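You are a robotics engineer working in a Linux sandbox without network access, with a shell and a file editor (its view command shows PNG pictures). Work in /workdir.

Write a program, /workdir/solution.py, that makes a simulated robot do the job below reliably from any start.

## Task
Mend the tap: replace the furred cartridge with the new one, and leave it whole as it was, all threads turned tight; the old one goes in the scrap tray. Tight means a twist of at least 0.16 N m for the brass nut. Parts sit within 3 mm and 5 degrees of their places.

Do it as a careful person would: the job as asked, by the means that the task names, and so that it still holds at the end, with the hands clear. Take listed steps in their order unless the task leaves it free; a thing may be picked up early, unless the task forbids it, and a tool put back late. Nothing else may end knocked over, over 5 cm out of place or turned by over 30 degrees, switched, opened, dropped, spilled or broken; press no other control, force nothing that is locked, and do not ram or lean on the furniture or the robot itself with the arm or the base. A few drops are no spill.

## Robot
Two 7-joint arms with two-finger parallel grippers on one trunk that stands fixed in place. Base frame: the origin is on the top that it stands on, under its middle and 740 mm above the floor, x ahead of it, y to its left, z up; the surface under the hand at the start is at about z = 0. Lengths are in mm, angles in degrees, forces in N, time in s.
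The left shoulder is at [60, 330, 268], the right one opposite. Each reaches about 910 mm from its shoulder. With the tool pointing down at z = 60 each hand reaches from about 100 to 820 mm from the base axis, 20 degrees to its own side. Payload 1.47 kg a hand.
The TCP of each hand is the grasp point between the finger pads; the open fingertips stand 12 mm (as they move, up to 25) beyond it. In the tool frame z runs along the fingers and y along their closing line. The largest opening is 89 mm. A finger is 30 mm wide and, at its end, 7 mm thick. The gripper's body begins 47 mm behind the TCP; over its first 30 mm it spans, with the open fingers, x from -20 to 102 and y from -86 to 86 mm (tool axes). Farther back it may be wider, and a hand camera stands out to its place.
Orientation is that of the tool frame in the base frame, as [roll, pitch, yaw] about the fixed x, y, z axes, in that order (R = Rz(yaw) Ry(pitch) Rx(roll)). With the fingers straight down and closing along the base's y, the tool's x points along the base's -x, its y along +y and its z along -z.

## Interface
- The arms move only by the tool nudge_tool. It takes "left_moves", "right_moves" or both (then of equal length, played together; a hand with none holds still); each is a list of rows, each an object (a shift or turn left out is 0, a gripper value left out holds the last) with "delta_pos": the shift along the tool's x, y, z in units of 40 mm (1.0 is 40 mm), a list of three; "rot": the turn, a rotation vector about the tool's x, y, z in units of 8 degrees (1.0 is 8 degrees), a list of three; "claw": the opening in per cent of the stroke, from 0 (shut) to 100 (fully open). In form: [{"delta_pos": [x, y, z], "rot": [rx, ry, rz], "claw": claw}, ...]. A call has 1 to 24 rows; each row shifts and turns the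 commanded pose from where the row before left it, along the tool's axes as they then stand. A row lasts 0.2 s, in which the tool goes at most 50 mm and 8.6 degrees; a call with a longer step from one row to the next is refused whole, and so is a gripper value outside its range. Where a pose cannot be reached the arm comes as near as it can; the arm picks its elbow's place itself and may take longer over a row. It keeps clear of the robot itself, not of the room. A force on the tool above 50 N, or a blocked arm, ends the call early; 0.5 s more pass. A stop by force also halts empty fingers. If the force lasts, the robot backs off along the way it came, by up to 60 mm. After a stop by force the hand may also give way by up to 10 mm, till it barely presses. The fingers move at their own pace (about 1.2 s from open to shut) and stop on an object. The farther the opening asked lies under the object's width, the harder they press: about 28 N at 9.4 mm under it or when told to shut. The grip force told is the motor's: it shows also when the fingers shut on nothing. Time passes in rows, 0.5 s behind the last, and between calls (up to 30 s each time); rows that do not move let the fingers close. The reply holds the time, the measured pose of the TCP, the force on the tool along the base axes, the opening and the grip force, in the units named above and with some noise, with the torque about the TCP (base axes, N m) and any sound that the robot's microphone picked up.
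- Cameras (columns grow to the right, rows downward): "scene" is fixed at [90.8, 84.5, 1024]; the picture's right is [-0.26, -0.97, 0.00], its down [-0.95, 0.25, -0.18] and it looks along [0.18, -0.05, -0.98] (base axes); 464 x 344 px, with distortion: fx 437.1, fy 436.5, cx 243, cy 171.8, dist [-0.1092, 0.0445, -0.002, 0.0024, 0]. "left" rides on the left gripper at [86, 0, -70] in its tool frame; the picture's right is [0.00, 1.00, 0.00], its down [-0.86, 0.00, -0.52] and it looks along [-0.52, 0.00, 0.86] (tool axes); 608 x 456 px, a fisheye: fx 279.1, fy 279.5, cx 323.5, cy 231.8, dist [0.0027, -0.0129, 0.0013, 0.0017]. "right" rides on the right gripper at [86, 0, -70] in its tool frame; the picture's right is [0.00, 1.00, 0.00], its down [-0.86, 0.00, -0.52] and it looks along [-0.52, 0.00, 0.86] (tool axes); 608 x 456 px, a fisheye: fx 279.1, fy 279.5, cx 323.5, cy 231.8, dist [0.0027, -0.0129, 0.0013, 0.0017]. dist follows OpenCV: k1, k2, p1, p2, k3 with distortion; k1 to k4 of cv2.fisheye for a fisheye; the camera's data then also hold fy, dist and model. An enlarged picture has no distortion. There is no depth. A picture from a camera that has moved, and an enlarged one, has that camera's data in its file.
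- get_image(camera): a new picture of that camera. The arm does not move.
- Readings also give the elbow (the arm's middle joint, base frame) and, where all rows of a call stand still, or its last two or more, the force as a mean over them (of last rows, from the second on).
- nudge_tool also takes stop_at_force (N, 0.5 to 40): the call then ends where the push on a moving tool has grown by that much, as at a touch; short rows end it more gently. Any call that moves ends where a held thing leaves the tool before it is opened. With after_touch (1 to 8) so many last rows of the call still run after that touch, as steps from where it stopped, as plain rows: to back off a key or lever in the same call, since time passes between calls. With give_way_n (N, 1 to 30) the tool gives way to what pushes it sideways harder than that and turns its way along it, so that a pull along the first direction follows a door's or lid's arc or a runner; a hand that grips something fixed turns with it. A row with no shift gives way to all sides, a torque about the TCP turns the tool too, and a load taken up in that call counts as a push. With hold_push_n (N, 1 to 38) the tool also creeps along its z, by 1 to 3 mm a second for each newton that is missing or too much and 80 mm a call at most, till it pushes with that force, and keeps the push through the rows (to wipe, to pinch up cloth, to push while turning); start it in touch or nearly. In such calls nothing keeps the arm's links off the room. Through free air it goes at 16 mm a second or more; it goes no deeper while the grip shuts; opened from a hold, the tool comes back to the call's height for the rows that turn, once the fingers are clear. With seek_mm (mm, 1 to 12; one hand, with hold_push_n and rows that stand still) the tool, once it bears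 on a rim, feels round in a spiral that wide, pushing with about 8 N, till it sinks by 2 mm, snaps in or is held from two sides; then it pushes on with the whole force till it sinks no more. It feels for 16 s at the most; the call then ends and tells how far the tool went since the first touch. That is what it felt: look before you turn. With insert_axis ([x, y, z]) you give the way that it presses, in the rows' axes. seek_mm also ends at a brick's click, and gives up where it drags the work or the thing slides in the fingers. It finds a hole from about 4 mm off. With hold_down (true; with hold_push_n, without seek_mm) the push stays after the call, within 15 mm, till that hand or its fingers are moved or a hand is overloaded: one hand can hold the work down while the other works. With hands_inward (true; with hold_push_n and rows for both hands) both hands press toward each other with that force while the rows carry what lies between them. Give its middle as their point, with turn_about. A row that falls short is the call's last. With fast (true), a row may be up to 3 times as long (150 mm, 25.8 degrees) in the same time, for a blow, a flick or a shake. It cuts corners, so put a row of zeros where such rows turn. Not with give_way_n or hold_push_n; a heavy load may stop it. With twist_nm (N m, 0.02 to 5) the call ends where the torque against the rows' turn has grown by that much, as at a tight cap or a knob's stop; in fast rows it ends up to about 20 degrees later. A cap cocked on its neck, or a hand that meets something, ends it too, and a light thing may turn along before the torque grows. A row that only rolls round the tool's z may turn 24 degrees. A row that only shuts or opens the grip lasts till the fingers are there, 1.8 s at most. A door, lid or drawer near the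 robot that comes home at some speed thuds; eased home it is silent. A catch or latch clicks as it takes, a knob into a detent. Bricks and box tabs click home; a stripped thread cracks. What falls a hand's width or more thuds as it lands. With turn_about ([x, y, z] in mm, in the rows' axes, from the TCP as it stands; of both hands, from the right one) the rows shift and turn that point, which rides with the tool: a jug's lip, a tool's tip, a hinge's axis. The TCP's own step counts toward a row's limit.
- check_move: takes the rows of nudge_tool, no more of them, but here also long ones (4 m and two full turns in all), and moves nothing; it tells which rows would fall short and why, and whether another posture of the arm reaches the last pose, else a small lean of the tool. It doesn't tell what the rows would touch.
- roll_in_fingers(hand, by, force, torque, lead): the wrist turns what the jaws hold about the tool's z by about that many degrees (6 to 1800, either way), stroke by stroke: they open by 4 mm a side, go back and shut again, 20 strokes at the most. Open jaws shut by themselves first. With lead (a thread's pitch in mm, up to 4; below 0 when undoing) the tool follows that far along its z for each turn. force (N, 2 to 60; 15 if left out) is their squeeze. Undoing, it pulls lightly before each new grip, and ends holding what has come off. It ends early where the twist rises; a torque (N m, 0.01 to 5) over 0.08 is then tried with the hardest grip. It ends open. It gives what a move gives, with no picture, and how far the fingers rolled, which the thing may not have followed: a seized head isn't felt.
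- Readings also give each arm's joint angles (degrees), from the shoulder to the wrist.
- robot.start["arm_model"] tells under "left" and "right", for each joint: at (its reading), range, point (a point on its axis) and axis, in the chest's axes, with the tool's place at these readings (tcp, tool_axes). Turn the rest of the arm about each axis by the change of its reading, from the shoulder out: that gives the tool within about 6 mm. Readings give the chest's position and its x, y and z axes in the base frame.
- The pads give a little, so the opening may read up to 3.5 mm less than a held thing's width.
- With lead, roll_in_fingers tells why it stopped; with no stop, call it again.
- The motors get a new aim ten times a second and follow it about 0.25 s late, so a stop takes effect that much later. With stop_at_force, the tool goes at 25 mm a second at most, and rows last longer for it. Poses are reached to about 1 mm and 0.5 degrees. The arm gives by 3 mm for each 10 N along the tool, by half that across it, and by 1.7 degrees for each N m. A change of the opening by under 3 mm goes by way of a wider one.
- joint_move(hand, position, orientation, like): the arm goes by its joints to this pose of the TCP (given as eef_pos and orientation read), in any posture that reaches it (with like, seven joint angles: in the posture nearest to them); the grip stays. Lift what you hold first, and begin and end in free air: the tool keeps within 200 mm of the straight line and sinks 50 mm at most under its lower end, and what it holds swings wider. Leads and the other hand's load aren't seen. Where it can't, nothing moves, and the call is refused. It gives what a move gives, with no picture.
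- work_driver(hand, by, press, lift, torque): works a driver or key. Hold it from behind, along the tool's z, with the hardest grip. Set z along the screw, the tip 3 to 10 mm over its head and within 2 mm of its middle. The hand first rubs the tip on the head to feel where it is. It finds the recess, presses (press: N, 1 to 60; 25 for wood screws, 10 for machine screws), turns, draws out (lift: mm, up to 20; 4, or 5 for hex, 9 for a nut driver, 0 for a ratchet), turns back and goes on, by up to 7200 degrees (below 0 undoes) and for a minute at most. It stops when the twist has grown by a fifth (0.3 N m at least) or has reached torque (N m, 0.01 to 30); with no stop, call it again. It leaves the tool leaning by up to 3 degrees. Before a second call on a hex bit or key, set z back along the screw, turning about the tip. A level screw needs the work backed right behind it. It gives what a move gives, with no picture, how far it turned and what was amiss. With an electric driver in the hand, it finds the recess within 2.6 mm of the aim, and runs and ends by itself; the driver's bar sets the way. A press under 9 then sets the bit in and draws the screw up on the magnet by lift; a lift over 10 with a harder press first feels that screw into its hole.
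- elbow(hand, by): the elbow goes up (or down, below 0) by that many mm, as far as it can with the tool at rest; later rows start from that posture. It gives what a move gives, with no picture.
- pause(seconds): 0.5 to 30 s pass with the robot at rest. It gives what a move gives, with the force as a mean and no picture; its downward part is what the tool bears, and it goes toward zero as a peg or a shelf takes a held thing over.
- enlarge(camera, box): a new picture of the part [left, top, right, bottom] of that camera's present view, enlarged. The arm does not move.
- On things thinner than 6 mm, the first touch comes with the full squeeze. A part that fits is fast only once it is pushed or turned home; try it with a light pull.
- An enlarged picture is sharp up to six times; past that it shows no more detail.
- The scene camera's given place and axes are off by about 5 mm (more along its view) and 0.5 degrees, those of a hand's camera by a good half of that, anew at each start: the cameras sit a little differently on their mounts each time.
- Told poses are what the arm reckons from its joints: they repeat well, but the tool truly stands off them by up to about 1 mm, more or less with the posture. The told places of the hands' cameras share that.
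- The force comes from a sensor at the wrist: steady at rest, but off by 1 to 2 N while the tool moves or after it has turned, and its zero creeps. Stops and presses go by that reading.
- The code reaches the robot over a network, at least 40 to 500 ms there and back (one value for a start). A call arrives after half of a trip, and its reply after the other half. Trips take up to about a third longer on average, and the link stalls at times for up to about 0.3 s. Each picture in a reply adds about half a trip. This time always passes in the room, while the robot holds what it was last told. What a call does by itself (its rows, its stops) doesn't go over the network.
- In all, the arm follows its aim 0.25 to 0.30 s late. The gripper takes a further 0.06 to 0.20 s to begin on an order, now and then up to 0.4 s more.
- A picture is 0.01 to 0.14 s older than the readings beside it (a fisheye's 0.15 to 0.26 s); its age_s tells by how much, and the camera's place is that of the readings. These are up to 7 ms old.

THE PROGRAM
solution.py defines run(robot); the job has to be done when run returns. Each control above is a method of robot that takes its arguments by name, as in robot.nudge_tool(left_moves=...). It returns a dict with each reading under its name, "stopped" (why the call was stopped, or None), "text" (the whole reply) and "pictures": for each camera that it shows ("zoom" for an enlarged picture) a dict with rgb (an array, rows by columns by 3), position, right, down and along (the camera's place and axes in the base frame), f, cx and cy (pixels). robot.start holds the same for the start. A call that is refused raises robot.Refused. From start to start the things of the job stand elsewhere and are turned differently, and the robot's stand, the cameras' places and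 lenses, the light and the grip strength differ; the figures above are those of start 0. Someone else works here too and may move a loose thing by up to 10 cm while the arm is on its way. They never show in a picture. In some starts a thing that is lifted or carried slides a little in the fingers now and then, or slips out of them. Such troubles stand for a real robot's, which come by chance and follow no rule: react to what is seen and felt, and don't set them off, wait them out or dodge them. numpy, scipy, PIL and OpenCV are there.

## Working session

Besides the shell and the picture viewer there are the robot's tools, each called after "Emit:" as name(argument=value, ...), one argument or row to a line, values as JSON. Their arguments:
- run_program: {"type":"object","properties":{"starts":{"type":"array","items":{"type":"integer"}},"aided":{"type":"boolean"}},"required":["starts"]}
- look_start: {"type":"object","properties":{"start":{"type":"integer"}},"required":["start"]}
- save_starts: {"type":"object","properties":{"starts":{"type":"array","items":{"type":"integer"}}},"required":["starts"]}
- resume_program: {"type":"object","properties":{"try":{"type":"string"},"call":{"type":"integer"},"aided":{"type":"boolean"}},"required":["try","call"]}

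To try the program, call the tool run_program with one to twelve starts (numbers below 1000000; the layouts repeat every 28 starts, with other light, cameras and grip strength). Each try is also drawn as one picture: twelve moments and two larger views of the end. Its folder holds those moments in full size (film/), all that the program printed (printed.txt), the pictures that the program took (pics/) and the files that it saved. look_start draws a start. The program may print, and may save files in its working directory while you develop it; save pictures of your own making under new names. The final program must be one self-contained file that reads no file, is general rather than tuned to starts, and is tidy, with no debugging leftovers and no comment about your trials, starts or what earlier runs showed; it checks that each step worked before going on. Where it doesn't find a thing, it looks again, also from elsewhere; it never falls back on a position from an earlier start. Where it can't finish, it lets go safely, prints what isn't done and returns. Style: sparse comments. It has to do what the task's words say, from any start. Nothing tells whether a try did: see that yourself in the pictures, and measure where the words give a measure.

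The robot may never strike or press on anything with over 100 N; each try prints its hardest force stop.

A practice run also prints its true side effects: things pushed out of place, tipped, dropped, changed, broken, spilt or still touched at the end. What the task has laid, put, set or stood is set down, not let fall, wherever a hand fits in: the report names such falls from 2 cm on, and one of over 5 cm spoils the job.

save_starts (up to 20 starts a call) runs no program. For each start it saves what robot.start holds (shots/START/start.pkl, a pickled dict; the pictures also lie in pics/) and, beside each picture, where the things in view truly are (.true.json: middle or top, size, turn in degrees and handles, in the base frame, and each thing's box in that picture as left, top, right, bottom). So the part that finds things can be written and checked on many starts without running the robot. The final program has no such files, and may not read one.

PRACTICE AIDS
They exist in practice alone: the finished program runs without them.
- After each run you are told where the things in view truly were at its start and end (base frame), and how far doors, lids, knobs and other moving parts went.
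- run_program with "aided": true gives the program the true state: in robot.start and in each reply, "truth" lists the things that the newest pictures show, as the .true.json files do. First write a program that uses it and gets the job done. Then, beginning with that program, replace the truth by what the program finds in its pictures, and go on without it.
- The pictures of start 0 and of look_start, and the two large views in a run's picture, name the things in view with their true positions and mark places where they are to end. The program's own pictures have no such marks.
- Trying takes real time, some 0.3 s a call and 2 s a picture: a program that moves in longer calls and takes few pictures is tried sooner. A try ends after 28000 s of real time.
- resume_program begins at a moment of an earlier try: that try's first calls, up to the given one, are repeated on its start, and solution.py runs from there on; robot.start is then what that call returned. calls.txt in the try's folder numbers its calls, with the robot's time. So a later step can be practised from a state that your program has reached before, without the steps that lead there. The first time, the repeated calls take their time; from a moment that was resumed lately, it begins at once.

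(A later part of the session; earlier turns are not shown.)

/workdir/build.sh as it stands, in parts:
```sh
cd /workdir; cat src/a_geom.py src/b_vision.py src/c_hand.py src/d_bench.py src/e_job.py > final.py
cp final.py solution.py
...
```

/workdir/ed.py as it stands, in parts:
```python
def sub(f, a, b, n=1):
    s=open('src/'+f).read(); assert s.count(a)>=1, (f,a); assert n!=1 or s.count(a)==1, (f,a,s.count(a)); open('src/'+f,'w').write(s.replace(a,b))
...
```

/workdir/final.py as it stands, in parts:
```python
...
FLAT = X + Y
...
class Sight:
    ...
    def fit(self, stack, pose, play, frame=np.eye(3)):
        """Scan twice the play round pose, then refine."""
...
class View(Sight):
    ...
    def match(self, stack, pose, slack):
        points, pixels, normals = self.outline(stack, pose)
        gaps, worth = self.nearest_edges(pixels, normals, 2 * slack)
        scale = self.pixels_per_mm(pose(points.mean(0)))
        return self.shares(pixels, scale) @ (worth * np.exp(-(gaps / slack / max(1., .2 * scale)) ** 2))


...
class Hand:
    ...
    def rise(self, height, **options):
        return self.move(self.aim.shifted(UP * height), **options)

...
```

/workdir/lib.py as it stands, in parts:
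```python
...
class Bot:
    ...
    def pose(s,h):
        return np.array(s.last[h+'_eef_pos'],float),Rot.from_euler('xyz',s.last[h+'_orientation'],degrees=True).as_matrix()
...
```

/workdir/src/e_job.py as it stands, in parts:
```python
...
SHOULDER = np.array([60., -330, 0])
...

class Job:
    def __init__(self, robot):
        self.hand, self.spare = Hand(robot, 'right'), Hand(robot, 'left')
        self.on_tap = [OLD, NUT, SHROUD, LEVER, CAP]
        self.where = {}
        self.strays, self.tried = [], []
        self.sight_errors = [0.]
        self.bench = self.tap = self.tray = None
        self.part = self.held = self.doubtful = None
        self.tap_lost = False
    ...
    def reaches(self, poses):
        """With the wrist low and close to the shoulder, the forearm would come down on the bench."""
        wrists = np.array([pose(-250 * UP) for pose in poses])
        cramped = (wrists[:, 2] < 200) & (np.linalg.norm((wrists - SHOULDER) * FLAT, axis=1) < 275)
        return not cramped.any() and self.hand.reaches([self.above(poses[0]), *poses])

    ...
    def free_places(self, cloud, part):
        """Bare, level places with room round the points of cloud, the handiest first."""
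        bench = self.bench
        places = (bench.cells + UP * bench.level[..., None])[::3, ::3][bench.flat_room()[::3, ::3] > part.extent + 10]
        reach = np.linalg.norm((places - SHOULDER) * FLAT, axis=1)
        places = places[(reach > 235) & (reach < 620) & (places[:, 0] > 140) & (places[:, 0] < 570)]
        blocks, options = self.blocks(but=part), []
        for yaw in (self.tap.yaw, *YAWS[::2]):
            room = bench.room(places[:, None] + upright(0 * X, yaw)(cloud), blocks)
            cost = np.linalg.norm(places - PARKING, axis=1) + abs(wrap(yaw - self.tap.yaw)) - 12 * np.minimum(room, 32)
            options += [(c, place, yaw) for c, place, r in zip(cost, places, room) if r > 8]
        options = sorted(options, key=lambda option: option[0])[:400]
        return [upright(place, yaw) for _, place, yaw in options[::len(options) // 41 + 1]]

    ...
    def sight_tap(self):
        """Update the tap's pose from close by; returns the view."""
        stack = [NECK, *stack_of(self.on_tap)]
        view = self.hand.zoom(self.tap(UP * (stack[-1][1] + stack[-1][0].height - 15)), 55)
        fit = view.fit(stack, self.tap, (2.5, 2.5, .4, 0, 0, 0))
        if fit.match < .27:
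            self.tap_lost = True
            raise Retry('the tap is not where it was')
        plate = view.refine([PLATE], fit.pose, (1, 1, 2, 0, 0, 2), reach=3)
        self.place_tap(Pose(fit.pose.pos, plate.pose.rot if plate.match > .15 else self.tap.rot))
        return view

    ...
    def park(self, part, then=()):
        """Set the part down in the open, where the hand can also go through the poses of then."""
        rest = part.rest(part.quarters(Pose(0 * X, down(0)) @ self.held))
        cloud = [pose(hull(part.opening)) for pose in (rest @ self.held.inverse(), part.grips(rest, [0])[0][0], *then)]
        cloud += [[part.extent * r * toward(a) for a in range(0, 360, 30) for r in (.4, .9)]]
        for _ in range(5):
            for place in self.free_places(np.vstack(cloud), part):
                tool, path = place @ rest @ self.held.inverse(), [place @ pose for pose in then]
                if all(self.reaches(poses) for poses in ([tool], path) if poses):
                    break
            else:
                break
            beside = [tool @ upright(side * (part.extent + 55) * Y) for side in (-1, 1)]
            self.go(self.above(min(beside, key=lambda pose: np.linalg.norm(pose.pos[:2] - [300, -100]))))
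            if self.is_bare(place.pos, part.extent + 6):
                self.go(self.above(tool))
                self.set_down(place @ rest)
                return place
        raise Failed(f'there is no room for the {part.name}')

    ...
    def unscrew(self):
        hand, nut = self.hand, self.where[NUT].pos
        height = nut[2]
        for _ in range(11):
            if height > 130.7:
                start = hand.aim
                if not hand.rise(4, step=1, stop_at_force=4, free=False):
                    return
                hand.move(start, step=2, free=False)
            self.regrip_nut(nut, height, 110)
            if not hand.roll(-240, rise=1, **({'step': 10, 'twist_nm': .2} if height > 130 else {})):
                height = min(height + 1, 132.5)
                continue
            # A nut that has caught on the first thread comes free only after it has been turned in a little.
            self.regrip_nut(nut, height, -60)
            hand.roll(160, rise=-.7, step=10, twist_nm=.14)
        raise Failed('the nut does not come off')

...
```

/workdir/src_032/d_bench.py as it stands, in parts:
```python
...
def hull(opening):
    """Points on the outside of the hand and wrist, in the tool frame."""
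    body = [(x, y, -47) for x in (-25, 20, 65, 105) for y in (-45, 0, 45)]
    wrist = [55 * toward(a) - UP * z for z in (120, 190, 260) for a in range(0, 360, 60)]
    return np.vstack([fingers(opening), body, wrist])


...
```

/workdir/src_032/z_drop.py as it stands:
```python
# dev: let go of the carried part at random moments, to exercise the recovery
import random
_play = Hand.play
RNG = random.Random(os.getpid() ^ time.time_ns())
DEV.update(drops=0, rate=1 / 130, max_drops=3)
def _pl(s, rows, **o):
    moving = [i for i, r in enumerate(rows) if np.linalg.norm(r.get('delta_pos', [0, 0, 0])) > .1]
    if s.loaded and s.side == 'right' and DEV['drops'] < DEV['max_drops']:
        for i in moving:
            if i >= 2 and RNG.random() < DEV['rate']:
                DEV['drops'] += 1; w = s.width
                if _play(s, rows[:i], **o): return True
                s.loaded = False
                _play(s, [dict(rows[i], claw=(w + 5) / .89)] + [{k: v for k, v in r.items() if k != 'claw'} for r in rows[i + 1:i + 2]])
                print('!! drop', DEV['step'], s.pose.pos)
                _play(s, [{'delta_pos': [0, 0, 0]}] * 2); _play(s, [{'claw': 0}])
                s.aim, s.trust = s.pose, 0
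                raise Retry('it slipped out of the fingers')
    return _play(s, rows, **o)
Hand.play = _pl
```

```bash
cd /workdir && cat > e8.py <<'EOF'
from ed import *
sub('e_job.py', "        if fit.match < .27:\n", "        if view.match(stack, fit.pose, slack=3) < .38:\n")
sub('e_job.py', "hand.rise(4, step=1, stop_at_force=4, free=False)", "hand.rise(7, step=1, stop_at_force=4, free=False)")
sub('d_bench.py', "for x in (-25, 20, 65, 105) for y in (-45, 0, 45)]", "for x in range(-25, 106, 26) for y in (-45, -22, 0, 22, 45)]")
sub('e_job.py', "key=lambda pose: np.linalg.norm(pose.pos[:2] - [300, -100]))))", "key=lambda pose: abs(stretch(pose.pos) - 400))))")
sub('e_job.py', "        cramped = (wrists[:, 2] < 200) & (np.linalg.norm((wrists - SHOULDER) * FLAT, axis=1) < 275)", "        cramped = (wrists[:, 2] < 200) & (stretch(wrists) < 275)")
sub('e_job.py', """        reach = np.linalg.norm((places - SHOULDER) * FLAT, axis=1)
        places = places[(reach > 235) & (reach < 620) & """, """        places = places[(stretch(places) > 235) & (stretch(places) < 620) & """)
sub('e_job.py', """class Job:
""", """def stretch(points):
    \"\"\"Level distance from the right shoulder.\"\"\"
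    return np.linalg.norm((points - SHOULDER) * FLAT, axis=-1)


class Job:
""")
EOF
python3 e8.py && sh build.sh z_dev.py z_drop.py && rm -f log.txt; W=220 sh show.sh 033_start141 192 240 | grep -v '^ fit' | head -70; W=220 sh show.sh 033_start143 143 156
```

```text
1633 solution.py
193 471.9 r [ 468.3 -324.1 137.1] e [ 0.39 -0.65 -0.45] yaw 75.3 lean 0.3 F [ 0. 0. -0.2] M [ 0.01 0. -0.01] w 63.6 J7 -72 
194 477.3 r [ 467.6 -323.8 36.6] e [-0.31 -0.35 0.92] yaw 75.4 lean 0.3 F [ 0.2 -0.1 0.3] M [0. 0.01 0. ] w 63.6 J7 -79 
195 479.7 r [ 467.5 -324. 36.4] e [-0.33 -0.46 0.49] yaw 75.7 lean 0.3 F [0.3 0. 0.4] M [-0.02 0.03 0.01] w 46.8 J7 -79 
## mount nut cpu 30
196 481.9 r [ 437. -259.4 147.9] e [ 179.28 -367.52 -109.13] yaw 75.9 lean 0.1 F [0.4 2. 0.3] M [-0.21 0.07 -0.01] w 0.0 J7 -61 stopped in row 7 (right hand): the held thing left the tool; the commanded pose is now 
fit the nut: it slipped out of the fingers; trying again
## let_go cpu 30
197 484.1 r [ 437.7 -262.1 147.7] e [ 0.7 -2.7 -0.2] yaw 75.6 lean 0.1 F [0.3 0. 0. ] M [ 0. 0.04 -0.01] w 63.2 J7 -61 
198 486.7 r [ 437.2 -262.2 244.7] e [ 0.2 -2.8 -0.64] yaw 75.6 lean 0.1 F [-0.1 0. -0.2] M [ 0.02 -0.01 0. ] w 63.2 J7 -60 
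## search nut cpu 30
199 490.9 r [ 330.2 -219.9 400.2] e [0.2 0.1 0.2] yaw 164.9 lean 19.8 F [-2.1 1.2 -2.8] M [-0.12 -0.16 0.05] w 88.8 J7 -138 
203 497.7 r [ 467.1 -321.2 155.5] e [-0.05 0.55 -0.06] yaw 90.2 lean 0.1 F [-0.2 0.1 -0.2] M [-0.01 -0.03 0. ] w 88.8 J7 -85 
206 504.7 r [ 467.2 -321.3 155.4] e [ 0.05 0.45 -0.16] yaw -85.3 lean 0.3 F [-0.1 -0.1 -0.3] M [ 0.02 -0.01 0. ] w 88.8 J7 88 
207 506.7 r [ 467.3 -321.2 155.4] e [ 0.15 0.55 -0.16] yaw -89.8 lean 0.3 F [-0.3 0.1 -0.2] M [ 0. -0.03 -0.01] w 88.8 J7 92 
 EXAMINED nut True [ 467.4 -322.94 16.16] lean 0.1 [ 0.1 -0.09 0. ] true [467.0, -324.0, 17.0] yaw -91.0 tilt 0 @507 tray [ 344.9 -163.67 0. ] 163.3 true [346.0, -161.0, 21.0] yaw -107.0 tilt 7 @507
210 521.8 r [ 467.2 -322.7 138. ] e [-0.2 0.24 0. ] yaw 11.9 lean 0.2 F [ 0.9 -0.6 1.3] M [ 0.1 0.13 -0.01] w 62.8 J7 -9 
 SEEN nut [ 467.37 -322.92 16.21] yaw 12.1 lean 0.1 true [467.0, -324.0, 17.0] yaw -91.0 tilt 0 @522
## take nut cpu 41
212 524.7 r [ 467.3 -322.7 138.1] e [-0.07 0.22 0.1 ] yaw 11.9 lean 0.2 F [ 0.9 -0.7 1.4] M [ 0.12 0.12 -0.01] w 62.8 J7 -9 
213 530.1 r [ 467.1 -322.8 35.4] e [-0.27 0.12 -0.62] yaw 11.9 lean 0.2 F [ 0. 0.3 -0.1] M [-0.05 0. 0. ] w 62.8 J7 -17 
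214 532.5 r [ 467.2 -322.8 35.7] e [-0.1 0.09 -0.16] yaw 11.9 lean 0.1 F [0. 0.4 0.1] M [-0.07 0. 0.01] w 46.8 J7 -17 
## mount nut cpu 41
215 538.3 r [312. -6.8 255.9] e [ 54.19 -115.41 -0.09] yaw 58.8 lean 0.1 F [-0.9 0.7 -1.5] M [-0.08 -0.12 0.01] w 46.8 J7 -6 
216 541.1 r [256.6 108.2 256. ] e [-1.21 -0.41 0.01] yaw 75.6 lean 0.1 F [-1. 0.4 -2.4] M [-0.06 -0.14 0. ] w 46.8 J7 -9 
 HELD nut True [ 0.02 0.46 36.43] [-0.19 0.08 -0.15] true [257.0, 108.0, 237.0] yaw -27.0 tilt 0 @541
 TAP [264.02 133.52 -0. ] 75.8
219 544.8 r [263.2 133.7 255.9] e [-0.5 0.06 -0.09] yaw 75.6 lean 0.1 F [-0.8 0.6 -2.4] M [-0.1 -0.12 0.02] w 46.8 J7 -8 
220 549.0 r [262.9 133.3 180.3] e [-0.8 -0.34 -1.14] yaw 75.6 lean 0.1 F [-0.2 0. -1.1] M [-0.01 -0.04 0. ] w 46.8 J7 -7 
221 552.7 r [264.4 133.1 167.4] e [ 0.7 -0.54 11.56] yaw 75.6 lean 0.1 F [ 0.5 -0.3 0.3] M [-0.05 -0.07 -0.05] w 46.8 J7 -7 FSTOP 14
 LOWER nut True [ 0.7 -0.54 3.56]
## tighten cpu 42
222 554.3 r [263.3 133.8 167.5] e [-1.1 0.7 0.1] yaw 75.6 lean 0.1 F [-0.3 0. -0.2] M [ 0.01 -0.03 0. ] w 62.4 J7 -7 
223 555.5 r [263. 134.2 167.4] e [-1.02 0.68 0.12] yaw 75.6 lean 0.4 F [ 0.1 0.2 -0.1] M [-0.03 0.01 -0.01] w 62.4 J7 -7 
224 557.7 r [262.1 133.5 167.1] e [-0.9 -0.7 -0.3] yaw -161.8 lean 0.2 F [-3.8 2.1 -4.2] M [-0.3 -0.54 0.04] w 62.4 J7 -128 
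225 560.1 r [263.2 131.9 167.4] e [ 0.2 -2.3 0. ] yaw -162.3 lean 0.3 F [-3.6 -1.5 -2.9] M [-0.56 -0.58 0.07] w 47.6 J7 -127 
226 561.5 r [263.2 132. 167.4] e [ 0.2 -2.2 1.2] yaw -162.3 lean 0.3 F [-4. -2.5 -1. ] M [-0.57 -0.55 0.06] w 47.6 J7 -127 
227 567.1 r [265. 132.1 166.5] e [ 2. -2.11 1.3 ] yaw -32.5 lean 0.1 F [ 8.1 -6.9 6.3] M [0.39 0.49 0. ] w 47.6 J7 98 
228 569.2 r [265. 132. 166.4] e [ 2. -2.21 1.2 ] yaw -32.6 lean 0.1 F [ 4.3 -2.5 5. ] M [ 0.36 0.62 -0.04] w 62.0 J7 99 
229 570.4 r [263.2 133.8 167.5] e [-0.82 0.28 1.17] yaw -32.0 lean 0.1 F [ 4.3 -3. 5.2] M [ 0.45 0.62 -0.05] w 62.0 J7 98 
230 573.6 r [263.5 132.9 167.2] e [-0.11 -0.76 0.28] yaw -163.1 lean 0.2 F [ 0.2 -0.1 0.4] M [0.01 0.03 0. ] w 62.0 J7 -126 
231 575.9 r [263.7 132.5 167.1] e [ 0.09 -1.16 0.18] yaw -163.4 lean 0.3 F [ 0.3 -3.3 1.1] M [0.1 0.04 0.02] w 47.6 J7 -125 
232 581.6 r [264.8 132.6 166.2] e [ 1.19 -1.06 0.28] yaw -33.6 lean 0.0 F [ 7.6 -2.4 5. ] M [ 0.37 0.6 -0.03] w 47.6 J7 100 
233 583.0 r [263.5 132.8 167.3] e [-0.11 -0.86 1.38] yaw -33.1 lean 0.0 F [ 4. -2.5 5. ] M [ 0.36 0.57 -0.04] w 62.0 J7 100 
234 584.2 r [264.3 133. 167. ] e [ 0.28 -0.52 1.61] yaw -33.1 lean 0.0 F [ 4. -2.5 5.1] M [ 0.37 0.58 -0.05] w 62.0 J7 100 
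235 587.4 r [263.7 133. 166.9] e [-0.42 -0.34 0.97] yaw -162.9 lean 0.3 F [-0.1 0.2 0.1] M [-0.05 0. 0. ] w 62.0 J7 -126 
236 589.7 r [263.9 132.5 166.8] e [-0.22 -0.84 0.87] yaw -163.2 lean 0.2 F [ 0.2 -3.3 1. ] M [0.06 0.04 0. ] w 47.2 J7 -126 
237 595.4 r [264.4 132.5 166. ] e [ 0.28 -0.84 1.07] yaw -33.4 lean 0.1 F [ 4.5 -5. 5. ] M [0.4 0.54 0. ] w 46.8 J7 99 
238 597.0 r [264. 133.5 166.7] e [-0.12 0.16 1.77] yaw -32.9 lean 0.1 F [ 4.3 -2.3 5.3] M [ 0.34 0.61 -0.03] w 61.6 J7 99 
239 598.2 r [264. 133.4 165.7] e [-0.02 -0.12 1.26] yaw -32.9 lean 0.1 F [ 4.3 -2.5 5.1] M [ 0.38 0.61 -0.04] w 61.6 J7 99 
240 601.4 r [264.1 133.4 166.2] e [ 0.08 -0.09 1.44] yaw -163.5 lean 0.2 F [0.3 0. 0.4] M [-0.01 0.02 0.01] w 61.6 J7 -126 
143 298.4 r [309.8 207.7 254.1] e [ 0.93 -1.38 2.1 ] yaw 108.6 lean 0.0 F [ 0.1 -0.1 0. ] M [ 0.02 0.01 -0.01] w 50.4 J7 -63 
 fit n=144 pos [309.01 208.81 116.66] lean 0.1 yaw 108.6 match 0.69
 fit n=144 pos [309.01 208.81 116.68] lean 0.1 yaw 108.6 match 0.69
 fit n=144 pos [309.01 208.83 116.77] lean 0.1 yaw 108.6 match 0.69
 SEEN new cartridge [309.02 208.85 158.68] yaw 108.6 lean 0.1 true [310.0, 209.0, 159.0] yaw -132.0 tilt 0 @298
146 304.5 r [ 371.8 -265.3 139.4] e [-0.82 -1.33 1.4 ] yaw 108.7 lean 0.2 F [ 0.1 -0.1 0. ] M [0.02 0.01 0. ] w 63.6 J7 -114 
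 fit n=147 pos [ 372.33 -263.9 -0.61] lean 0.0 yaw 108.9 match 0.83
 fit n=147 pos [ 372.33 -263.9 -0.61] lean 0.0 yaw 108.9 match 0.83
 fit n=147 pos [ 372.13 -263.52 31.87] lean 179.4 yaw 108.9 match 0.41
 fit n=147 pos [ 372.16 -263.56 31.77] lean 179.4 yaw 108.9 match 0.41
 SEEN nut [ 372.34 -263.93 15.89] yaw 108.9 lean 0.0 true [373.0, -264.0, 17.0] yaw -18.0 tilt 0 @304
## take nut cpu 14
148 306.1 r [ 371.2 -264.4 139.2] e [-1.14 -0.47 0.85] yaw 108.7 lean 0.2 F [ 0.2 -0.2 0. ] M [0.02 0.03 0. ] w 63.6 J7 -114 
 !! moved brass nut [373.0, -264.0, 17.0] [314.0, -293.0, 17.0] 0
149 311.1 r [ 371.9 -265.1 45.6] e [-0.44 -1.17 9.9 ] yaw 108.7 lean 0.1 F [-0.4 -0.2 1.1] M [-0.02 0.04 0. ] w 63.6 J7 -106 FSTOP 21
fit the nut: the fingers met something; trying again
## let_go cpu 14
150 312.5 r [ 371.6 -264. 45.8] e [-0.3 1.1 0.2] yaw 108.7 lean 0.1 F [0.4 0. 0.1] M [0.02 0. 0. ] w 71.6 J7 -106 
151 315.8 r [ 371.6 -264.9 245. ] e [-0.3 0.2 -0.33] yaw 108.7 lean 0.1 F [-0.1 -0.1 -0.1] M [ 0. -0.02 0. ] w 71.6 J7 -114 
153 319.0 r [ 372.3 -263.4 138.1] e [-0.04 0.53 0.1 ] yaw 134.9 lean 0.3 F [0. 0.1 0.1] M [-0.01 0. 0. ] w 63.6 J7 -136 
 fit n=154 pos [ 379.44 -272.62 1.85] lean 0.0 yaw 108.9 match 0.02
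 fit n=154 pos [ 378.03 -269.47 6.62] lean 0.0 yaw 108.9 match 0.03
 SEEN nut None None true [310.0, -295.0, 17.0] yaw -12.0 tilt 0 @319
## search nut cpu 15
155 323.5 r [ 329.9 -219.6 400.7] e [-0.1 0.4 0.7] yaw 165.1 lean 19.9 F [-0.2 -0.4 -0.1] M [ 0.05 -0.02 -0.02] w 88.8 J7 -156 
 fit n=157 pos [ 308.2 -293.73 -0.75] lean 0.2 yaw -0.0 match 0.88
```

Emit:
run_program(
  starts=[168,169,170,171,172,173,174,175,176,177,178,179],
  aided=true,
)

```text
start 168: the program ran to its end; ended at 741 s after 341 calls; force stops 0; side effects: none; picture: runs/034_start168/film.png
truly, at the start (base frame, mm): mixer tap middle [321.0, 179.0, 72.0], turned -96.0 degrees; new cartridge middle [377.0, -71.0, 50.0], turned 25.0 degrees; chrome shroud middle [316.0, 131.0, 146.0], turned -96.0 degrees; tap lever middle [319.0, 165.0, 181.0], turned -96.0 degrees; lever cap middle [316.0, 131.0, 198.0], turned -96.0 degrees; scrap tray top [267.0, -156.0, 12.0], turned 79.0 degrees; mixer tap leaflet middle [612.0, 118.0, 133.0], turned -91.0 degrees; scrap tray middle [267.0, -156.0, 22.0], turned 79.0 degrees; blue work board middle [343.0, 94.0, 4.0], turned -89.0 degrees
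truly, at the end (base frame, mm): mixer tap middle [320.0, 179.0, 72.0], turned -96.0 degrees; new cartridge middle [316.0, 132.0, 159.0], turned 110.0 degrees; chrome shroud middle [316.0, 132.0, 146.0], turned -95.0 degrees; tap lever middle [319.0, 166.0, 181.0], turned -95.0 degrees; lever cap middle [316.0, 132.0, 198.0], turned -44.0 degrees; furred cartridge middle [266.0, -155.0, 54.0], turned -101.0 degrees; scrap tray top [266.0, -156.0, 12.0], turned 79.0 degrees; blue work board middle [343.0, 94.0, 4.0], turned -89.0 degrees; mixer tap leaflet middle [612.0, 118.0, 133.0], turned -91.0 degrees; scrap tray middle [266.0, -156.0, 22.0], turned 79.0 degrees
110 !! drop park nut [ 432.6 -325.5   85.4]
112 take off the nut: it slipped out of the fingers; trying again
180 !! moved lever cap [383.0, -228.0, 7.0] [340.0, -202.0, 7.0] 0
180 !! drop mount nut [ 378.3 -190.8  149.5]
182 fit the nut: it slipped out of the fingers; trying again
281 fit the lever: it has shifted in the fingers; trying again
END 341 740.5 MB 236

start 169: the program ran to its end; ended at 695 s after 365 calls; force stops 0; side effects: none; picture: runs/034_start169/film.png
truly, at the start (base frame, mm): mixer tap middle [276.0, 178.0, 72.0], turned -104.0 degrees; new cartridge middle [95.0, -58.0, 17.0], turned -88.0 degrees; chrome shroud middle [264.0, 132.0, 146.0], turned -104.0 degrees; tap lever middle [273.0, 165.0, 181.0], turned -104.0 degrees; lever cap middle [264.0, 132.0, 198.0], turned -104.0 degrees; scrap tray top [330.0, -94.0, 12.0], turned -87.0 degrees; mixer tap leaflet middle [564.0, 156.0, 133.0], turned -91.0 degrees; scrap tray middle [330.0, -94.0, 22.0], turned -87.0 degrees; blue work board middle [285.0, 124.0, 4.0], turned -87.0 degrees
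truly, at the end (base frame, mm): mixer tap middle [277.0, 178.0, 72.0], turned -104.0 degrees; new cartridge middle [265.0, 132.0, 159.0], turned -138.0 degrees; chrome shroud middle [207.0, -226.0, 23.0], turned -45.0 degrees; tap lever middle [432.0, -217.0, 10.0], turned -120.0 degrees; brass nut middle [265.0, 132.0, 144.0], turned -86.0 degrees; lever cap middle [335.0, -203.0, 7.0], turned -90.0 degrees; furred cartridge middle [333.0, -93.0, 54.0], turned -86.0 degrees; scrap tray top [331.0, -95.0, 12.0], turned -86.0 degrees; scrap tray middle [331.0, -95.0, 22.0], turned -86.0 degrees
244 !! drop mount shroud [258.4 107.5 261.3]
246 fit the shroud: it slipped out of the fingers; trying again
302 !! drop mount shroud [ 303.2 -175.1   91.4]
304 fit the shroud: it slipped out of the fingers; trying again
362 Stopped: the shroud is out of reach. Not done: fit the shroud, fit the lever, fit the cap, point the lever along the spout
END 365 694.8 MB 236

start 170: the program ran to its end; ended at 856 s after 395 calls; force stops 0; side effects: none; picture: runs/034_start170/film.png
truly, at the start (base frame, mm): mixer tap middle [318.0, 83.0, 72.0], turned -62.0 degrees; new cartridge middle [261.0, -197.0, 50.0], turned 48.0 degrees; chrome shroud middle [341.0, 41.0, 146.0], turned -62.0 degrees; tap lever middle [325.0, 71.0, 181.0], turned -62.0 degrees; lever cap middle [341.0, 41.0, 198.0], turned -62.0 degrees; scrap tray top [388.0, -137.0, 12.0], turned 74.0 degrees; scrap tray middle [388.0, -137.0, 22.0], turned 74.0 degrees; blue work board middle [325.0, 30.0, 4.0], turned -82.0 degrees; mixer tap leaflet middle [615.0, 30.0, 133.0], turned -90.0 degrees
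truly, at the end (base frame, mm): mixer tap middle [319.0, 84.0, 72.0], turned -62.0 degrees; new cartridge middle [341.0, 42.0, 159.0], turned 166.0 degrees; chrome shroud middle [341.0, 42.0, 146.0], turned 148.0 degrees; tap lever middle [325.0, 72.0, 181.0], turned -62.0 degrees; lever cap middle [341.0, 42.0, 198.0], turned 167.0 degrees; furred cartridge middle [388.0, -138.0, 54.0], turned -99.0 degrees; scrap tray top [387.0, -141.0, 12.0], turned 75.0 degrees; blue work board middle [325.0, 30.0, 4.0], turned -82.0 degrees; mixer tap leaflet middle [615.0, 30.0, 133.0], turned -90.0 degrees; scrap tray middle [387.0, -141.0, 22.0], turned 75.0 degrees
63 !! drop park shroud [ 384.8 -246.3   91.4]
65 take off the shroud: it slipped out of the fingers; trying again
263 !! drop mount shroud [352.6  19.6 259.7]
265 fit the shroud: it slipped out of the fingers; trying again
358 !! drop mount cap [ 386.3 -158.   140. ]
360 fit the cap: it slipped out of the fingers; trying again
END 395 856.0 MB 234

start 171: the program ran to its end; ended at 791 s after 398 calls; force stops 0; side effects: none; picture: runs/034_start171/film.png
truly, at the start (base frame, mm): mixer tap middle [294.0, 254.0, 72.0], turned -71.0 degrees; new cartridge middle [197.0, -41.0, 50.0], turned 105.0 degrees; chrome shroud middle [309.0, 209.0, 146.0], turned -71.0 degrees; tap lever middle [298.0, 241.0, 181.0], turned -71.0 degrees; lever cap middle [309.0, 209.0, 198.0], turned -71.0 degrees; scrap tray top [329.0, 30.0, 12.0], turned -86.0 degrees; mixer tap leaflet middle [563.0, 272.0, 133.0], turned -90.0 degrees; blue work board middle [312.0, 194.0, 4.0], turned -92.0 degrees
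truly, at the end (base frame, mm): mixer tap middle [293.0, 254.0, 72.0], turned -71.0 degrees; new cartridge middle [308.0, 208.0, 159.0], turned -117.0 degrees; chrome shroud middle [359.0, -277.0, 23.0], turned -71.0 degrees; tap lever middle [419.0, -157.0, 10.0], turned -71.0 degrees; brass nut middle [298.0, -145.0, 17.0], turned -72.0 degrees; lever cap middle [336.0, -204.0, 7.0], turned -71.0 degrees; furred cartridge middle [326.0, 30.0, 54.0], turned -90.0 degrees; scrap tray top [328.0, 30.0, 12.0], turned -86.0 degrees; blue work board middle [311.0, 194.0, 4.0], turned -92.0 degrees; mixer tap leaflet middle [563.0, 272.0, 133.0], turned -90.0 degrees; scrap tray middle [328.0, 30.0, 22.0], turned -86.0 degrees
206 !! drop mount new cartridge [309.1 207.8 217.7]
208 fit the new cartridge: it slipped out of the fingers; trying again
225 fit the new cartridge: it is not home; trying again
242 fit the new cartridge: it is not home; trying again
259 fit the new cartridge: it is not home; trying again
276 fit the new cartridge: it is not home; trying again
293 fit the new cartridge: it is not home; trying again
310 fit the new cartridge: it is not home; trying again
327 fit the new cartridge: it is not home; trying again
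344 fit the new cartridge: it is not home; trying again
361 fit the new cartridge: it is not home; trying again
378 fit the new cartridge: it is not home; trying again
395 fit the new cartridge: it is not home; trying again
395 Stopped: too many tries came to nothing. Not done: fit the new cartridge, fit the nut, fit the shroud, fit the lever, fit the cap,
END 398 790.9 MB 227

start 172: the program ran to its end; ended at 1242 s after 486 calls; force stops 0; side effects: none; picture: runs/034_start172/film.png
truly, at the start (base frame, mm): mixer tap middle [337.0, 124.0, 72.0], turned -71.0 degrees; new cartridge middle [150.0, -64.0, 17.0], turned 93.0 degrees; chrome shroud middle [353.0, 79.0, 146.0], turned -71.0 degrees; tap lever middle [342.0, 111.0, 181.0], turned -71.0 degrees; lever cap middle [353.0, 79.0, 198.0], turned -71.0 degrees; scrap tray top [385.0, -133.0, 12.0], turned -86.0 degrees; scrap tray middle [385.0, -133.0, 22.0], turned -86.0 degrees; blue work board middle [334.0, 84.0, 4.0], turned -86.0 degrees; mixer tap leaflet middle [615.0, 80.0, 133.0], turned -90.0 degrees
truly, at the end (base frame, mm): mixer tap middle [337.0, 123.0, 72.0], turned -71.0 degrees; new cartridge middle [353.0, 78.0, 159.0], turned -15.0 degrees; chrome shroud middle [353.0, 78.0, 146.0], turned 57.0 degrees; tap lever middle [342.0, 110.0, 181.0], turned -71.0 degrees; lever cap middle [353.0, 78.0, 198.0], turned -82.0 degrees; furred cartridge middle [385.0, -137.0, 54.0], turned -91.0 degrees; scrap tray top [385.0, -138.0, 12.0], turned -89.0 degrees; blue work board middle [333.0, 83.0, 4.0], turned -86.0 degrees; mixer tap leaflet middle [615.0, 80.0, 133.0], turned -90.0 degrees; scrap tray middle [385.0, -138.0, 22.0], turned -89.0 degrees
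91 take off the lever: it slipped out of the fingers; trying again
110 take off the lever: the fingers met something; trying again
137 !! moved tap lever [370.0, -6.0, 356.0] [370.0, -6.0, 345.0] 1
166 !! drop park lever [ 420.7 -295.8   51.3]
168 take off the lever: it slipped out of the fingers; trying again
219 !! drop park shroud [ 502.  -344.8   88.9]
221 take off the shroud: it slipped out of the fingers; trying again
326 !! drop park nut [260.9 -68.  144.9]
328 take off the nut: it slipped out of the fingers; trying again
END 486 1242.3 MB 236

start 173: the program ran to its end; ended at 758 s after 321 calls; force stops 0; side effects: none; picture: runs/034_start173/film.png
truly, at the start (base frame, mm): mixer tap middle [379.0, 247.0, 72.0], turned -85.0 degrees; new cartridge middle [230.0, 8.0, 50.0], turned -106.0 degrees; chrome shroud middle [384.0, 199.0, 146.0], turned -85.0 degrees; tap lever middle [381.0, 233.0, 181.0], turned -85.0 degrees; lever cap middle [384.0, 199.0, 198.0], turned -85.0 degrees; scrap tray top [411.0, 30.0, 12.0], turned -92.0 degrees; mixer tap leaflet middle [609.0, 110.0, 133.0], turned -88.0 degrees; scrap tray middle [411.0, 30.0, 22.0], turned -92.0 degrees; blue work board middle [346.0, 151.0, 4.0], turned -87.0 degrees
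truly, at the end (base frame, mm): mixer tap middle [379.0, 247.0, 72.0], turned -85.0 degrees; new cartridge middle [383.0, 200.0, 159.0], turned -11.0 degrees; chrome shroud middle [383.0, 200.0, 146.0], turned -84.0 degrees; tap lever middle [380.0, 234.0, 181.0], turned -84.0 degrees; lever cap middle [384.0, 200.0, 198.0], turned -85.0 degrees; furred cartridge middle [410.0, 33.0, 54.0], turned -92.0 degrees; scrap tray top [411.0, 30.0, 12.0], turned -92.0 degrees; blue work board middle [346.0, 151.0, 4.0], turned -87.0 degrees; mixer tap leaflet middle [609.0, 110.0, 133.0], turned -88.0 degrees; scrap tray middle [411.0, 30.0, 22.0], turned -92.0 degrees
222 !! drop mount lever [ 419.5 -175.2   72.9]
224 fit the lever: it slipped out of the fingers; trying again
244 fit the lever: the fingers did not close on it; trying again
267 !! drop mount lever [365.3 -28.8 137.8]
269 fit the lever: it slipped out of the fingers; trying again
END 321 758.2 MB 236

start 174: the program ran to its end; ended at 854 s after 393 calls; force stops 0; side effects: none; picture: runs/034_start174/film.png
truly, at the start (base frame, mm): mixer tap middle [345.0, 151.0, 72.0], turned -88.0 degrees; new cartridge middle [394.0, -85.0, 50.0], turned 176.0 degrees; chrome shroud middle [347.0, 103.0, 146.0], turned -88.0 degrees; tap lever middle [345.0, 137.0, 181.0], turned -88.0 degrees; lever cap middle [347.0, 103.0, 198.0], turned -88.0 degrees; scrap tray top [297.0, -164.0, 12.0], turned 1.0 degrees; scrap tray middle [297.0, -164.0, 22.0], turned 1.0 degrees; blue work board middle [346.0, 50.0, 4.0], turned -91.0 degrees; mixer tap leaflet middle [613.0, 54.0, 133.0], turned -90.0 degrees
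truly, at the end (base frame, mm): mixer tap middle [345.0, 150.0, 72.0], turned -88.0 degrees; new cartridge middle [347.0, 103.0, 159.0], turned -154.0 degrees; chrome shroud middle [348.0, 103.0, 146.0], turned -83.0 degrees; tap lever middle [346.0, 137.0, 181.0], turned -87.0 degrees; lever cap middle [347.0, 103.0, 198.0], turned 65.0 degrees; furred cartridge middle [296.0, -165.0, 54.0], turned 10.0 degrees; scrap tray top [297.0, -164.0, 12.0], turned 1.0 degrees; blue work board middle [347.0, 50.0, 4.0], turned -91.0 degrees; mixer tap leaflet middle [613.0, 54.0, 133.0], turned -90.0 degrees; scrap tray middle [297.0, -164.0, 22.0], turned 1.0 degrees
46 take off the lever: it slipped out of the fingers; trying again
144 !! drop park nut [251.6 -35.2 153.4]
146 take off the nut: it slipped out of the fingers; trying again
166 take off the nut: it slipped out of the fingers; trying again
237 fit the nut: it slipped out of the fingers; trying again
END 393 853.7 MB 237

start 175: the program ran to its end; ended at 941 s after 381 calls; force stops 0; side effects: none; picture: runs/034_start175/film.png
truly, at the start (base frame, mm): mixer tap middle [279.0, 140.0, 72.0], turned -62.0 degrees; new cartridge middle [182.0, -37.0, 50.0], turned -179.0 degrees; chrome shroud middle [301.0, 98.0, 146.0], turned -62.0 degrees; tap lever middle [286.0, 129.0, 181.0], turned -62.0 degrees; lever cap middle [301.0, 98.0, 198.0], turned -62.0 degrees; scrap tray top [337.0, -123.0, 12.0], turned -87.0 degrees; scrap tray middle [337.0, -123.0, 22.0], turned -87.0 degrees; mixer tap leaflet middle [565.0, 80.0, 133.0], turned -90.0 degrees; blue work board middle [292.0, 95.0, 4.0], turned -87.0 degrees
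truly, at the end (base frame, mm): mixer tap middle [280.0, 141.0, 72.0], turned -62.0 degrees; new cartridge middle [302.0, 99.0, 159.0], turned -62.0 degrees; chrome shroud middle [302.0, 99.0, 146.0], turned -61.0 degrees; tap lever middle [287.0, 129.0, 181.0], turned -63.0 degrees; lever cap middle [302.0, 98.0, 198.0], turned 14.0 degrees; furred cartridge middle [338.0, -121.0, 54.0], turned -84.0 degrees; scrap tray top [337.0, -123.0, 12.0], turned -87.0 degrees; blue work board middle [292.0, 95.0, 4.0], turned -87.0 degrees; mixer tap leaflet middle [565.0, 80.0, 133.0], turned -90.0 degrees; scrap tray middle [337.0, -123.0, 22.0], turned -87.0 degrees
49 !! drop park lever [ 416.4 -280.3   73.7]
51 take off the lever: it slipped out of the fingers; trying again
74 !! drop turn_over lever [371.3 -44.1 376.5]
76 take off the lever: it slipped out of the fingers; trying again
130 !! moved tap lever [371.0, -5.0, 353.0] [371.0, -5.0, 344.0] 2
142 !! drop park lever [ 335.6 -318.9   72.5]
144 take off the lever: it slipped out of the fingers; trying again
163 take off the lever: the fingers did not close on it; trying again
END 381 940.5 MB 236

start 176: the program ran to its end; ended at 826 s after 362 calls; force stops 0; side effects: none; picture: runs/034_start176/film.png
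truly, at the start (base frame, mm): mixer tap middle [335.0, 243.0, 72.0], turned -88.0 degrees; new cartridge middle [327.0, 45.0, 50.0], turned -17.0 degrees; chrome shroud middle [337.0, 196.0, 146.0], turned -88.0 degrees; tap lever middle [336.0, 230.0, 181.0], turned -88.0 degrees; lever cap middle [337.0, 196.0, 198.0], turned -88.0 degrees; scrap tray top [215.0, -11.0, 12.0], turned 74.0 degrees; scrap tray middle [215.0, -11.0, 22.0], turned 74.0 degrees; blue work board middle [336.0, 144.0, 4.0], turned -89.0 degrees; mixer tap leaflet middle [615.0, 130.0, 133.0], turned -90.0 degrees
truly, at the end (base frame, mm): mixer tap middle [336.0, 243.0, 72.0], turned -88.0 degrees; new cartridge middle [337.0, 196.0, 159.0], turned 58.0 degrees; chrome shroud middle [337.0, 196.0, 146.0], turned -88.0 degrees; tap lever middle [337.0, 230.0, 181.0], turned -88.0 degrees; lever cap middle [337.0, 196.0, 198.0], turned -13.0 degrees; furred cartridge middle [215.0, -10.0, 54.0], turned -105.0 degrees; scrap tray top [215.0, -11.0, 12.0], turned 74.0 degrees; blue work board middle [336.0, 144.0, 4.0], turned -89.0 degrees; mixer tap leaflet middle [615.0, 130.0, 133.0], turned -90.0 degrees; scrap tray middle [215.0, -11.0, 22.0], turned 74.0 degrees
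36 !! drop park cap [ 335.8 -204.9   48.3]
38 take off the cap: it slipped out of the fingers; trying again
105 !! drop park cap [ 336.  -204.7   45.1]
107 take off the cap: it slipped out of the fingers; trying again
313 !! drop mount lever [300.9 138.4 245.3]
315 fit the lever: it slipped out of the fingers; trying again
END 362 826.0 MB 236

start 177: the program ran to its end; ended at 308 s after 144 calls; force stops 0; side effects: none; picture: runs/034_start177/film.png
truly, at the start (base frame, mm): mixer tap middle [314.0, 140.0, 72.0], turned -94.0 degrees; new cartridge middle [126.0, -89.0, 42.0], turned 49.0 degrees; chrome shroud middle [311.0, 93.0, 146.0], turned -94.0 degrees; tap lever middle [313.0, 127.0, 181.0], turned -94.0 degrees; lever cap middle [311.0, 93.0, 198.0], turned -94.0 degrees; scrap tray top [348.0, -113.0, 12.0], turned -88.0 degrees; mixer tap leaflet middle [565.0, 80.0, 133.0], turned -90.0 degrees; blue work board middle [304.0, 105.0, 4.0], turned -88.0 degrees; scrap tray middle [348.0, -113.0, 22.0], turned -88.0 degrees
truly, at the end (base frame, mm): mixer tap middle [314.0, 140.0, 72.0], turned -94.0 degrees; new cartridge middle [126.0, -89.0, 42.0], turned 49.0 degrees; chrome shroud middle [556.0, -162.0, 27.0], turned -148.0 degrees; tap lever middle [432.0, -241.0, 10.0], turned -98.0 degrees; brass nut middle [311.0, 93.0, 144.0], turned -94.0 degrees; lever cap middle [336.0, -215.0, 7.0], turned -94.0 degrees; furred cartridge middle [310.0, 93.0, 159.0], turned -94.0 degrees; scrap tray top [348.0, -113.0, 12.0], turned -88.0 degrees
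63 !! drop park shroud [353.1 -88.  160.4]
65 take off the shroud: it slipped out of the fingers; trying again
82 !! moved mixer tap leaflet [565.0, 80.0, 133.0] [577.0, 72.0, 133.0] 0
141 Stopped: the shroud was not found. Not done: take off the shroud, take off the nut, put the furred cartridge in the tray, fit the 
END 144 308.4 MB 236

start 178: the program ran to its end; ended at 943 s after 406 calls; force stops 0; side effects: none; picture: runs/034_start178/film.png
truly, at the start (base frame, mm): mixer tap middle [383.0, 189.0, 72.0], turned -94.0 degrees; new cartridge middle [276.0, -41.0, 50.0], turned 30.0 degrees; chrome shroud middle [380.0, 142.0, 146.0], turned -94.0 degrees; tap lever middle [382.0, 176.0, 181.0], turned -94.0 degrees; lever cap middle [380.0, 142.0, 198.0], turned -94.0 degrees; scrap tray top [380.0, -40.0, 12.0], turned -90.0 degrees; scrap tray middle [380.0, -40.0, 22.0], turned -90.0 degrees; blue work board middle [345.0, 180.0, 4.0], turned -90.0 degrees; mixer tap leaflet middle [615.0, 180.0, 133.0], turned -90.0 degrees
truly, at the end (base frame, mm): mixer tap middle [382.0, 189.0, 72.0], turned -94.0 degrees; new cartridge middle [378.0, 141.0, 159.0], turned -50.0 degrees; chrome shroud middle [379.0, 142.0, 146.0], turned -41.0 degrees; tap lever middle [381.0, 175.0, 181.0], turned -94.0 degrees; lever cap middle [379.0, 141.0, 198.0], turned -95.0 degrees; furred cartridge middle [376.0, -50.0, 54.0], turned -90.0 degrees; scrap tray top [378.0, -50.0, 12.0], turned -89.0 degrees; blue work board middle [344.0, 180.0, 4.0], turned -90.0 degrees; mixer tap leaflet middle [615.0, 180.0, 133.0], turned -90.0 degrees; scrap tray middle [378.0, -50.0, 22.0], turned -89.0 degrees
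64 !! drop park shroud [ 395.5 -152.3   90.9]
66 take off the shroud: it slipped out of the fingers; trying again
169 !! drop park nut [359.5  -6.9 152.6]
171 take off the nut: it slipped out of the fingers; trying again
207 !! moved scrap tray [380.0, -40.0, 22.0] [379.0, -50.0, 22.0] 0
207 !! drop park nut [351.5 -37.7 150.9]
209 take off the nut: it slipped out of the fingers; trying again
END 406 942.9 MB 234

start 179: the program ran to its end; ended at 763 s after 369 calls; force stops 0; side effects: none; picture: runs/034_start179/film.png
truly, at the start (base frame, mm): mixer tap middle [258.0, 91.0, 72.0], turned -76.0 degrees; new cartridge middle [205.0, -220.0, 50.0], turned -48.0 degrees; chrome shroud middle [269.0, 45.0, 146.0], turned -76.0 degrees; tap lever middle [261.0, 78.0, 181.0], turned -76.0 degrees; lever cap middle [269.0, 45.0, 198.0], turned -76.0 degrees; scrap tray top [351.0, -188.0, 12.0], turned -84.0 degrees; scrap tray middle [351.0, -188.0, 22.0], turned -84.0 degrees; mixer tap leaflet middle [565.0, 30.0, 133.0], turned -90.0 degrees; blue work board middle [295.0, 28.0, 4.0], turned -84.0 degrees
truly, at the end (base frame, mm): mixer tap middle [257.0, 92.0, 72.0], turned -76.0 degrees; new cartridge middle [269.0, 46.0, 159.0], turned 51.0 degrees; chrome shroud middle [269.0, 46.0, 146.0], turned -133.0 degrees; tap lever middle [260.0, 79.0, 181.0], turned -75.0 degrees; lever cap middle [269.0, 46.0, 198.0], turned -43.0 degrees; furred cartridge middle [351.0, -185.0, 54.0], turned -86.0 degrees; scrap tray top [351.0, -187.0, 12.0], turned -84.0 degrees; blue work board middle [295.0, 28.0, 4.0], turned -84.0 degrees; mixer tap leaflet middle [565.0, 30.0, 133.0], turned -90.0 degrees; scrap tray middle [351.0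, -187.0, 22.0], turned -84.0 degrees
32 !! drop park cap [335.  -70.3 248. ]
34 take off the cap: it slipped out of the fingers; trying again
134 !! drop park shroud [ 443.6 -335.7   54.9]
136 take off the shroud: it slipped out of the fingers; trying again
158 !! drop park shroud [ 324.9 -112.   194.2]
160 take off the shroud: it slipped out of the fingers; trying again
END 369 762.5 MB 236
```

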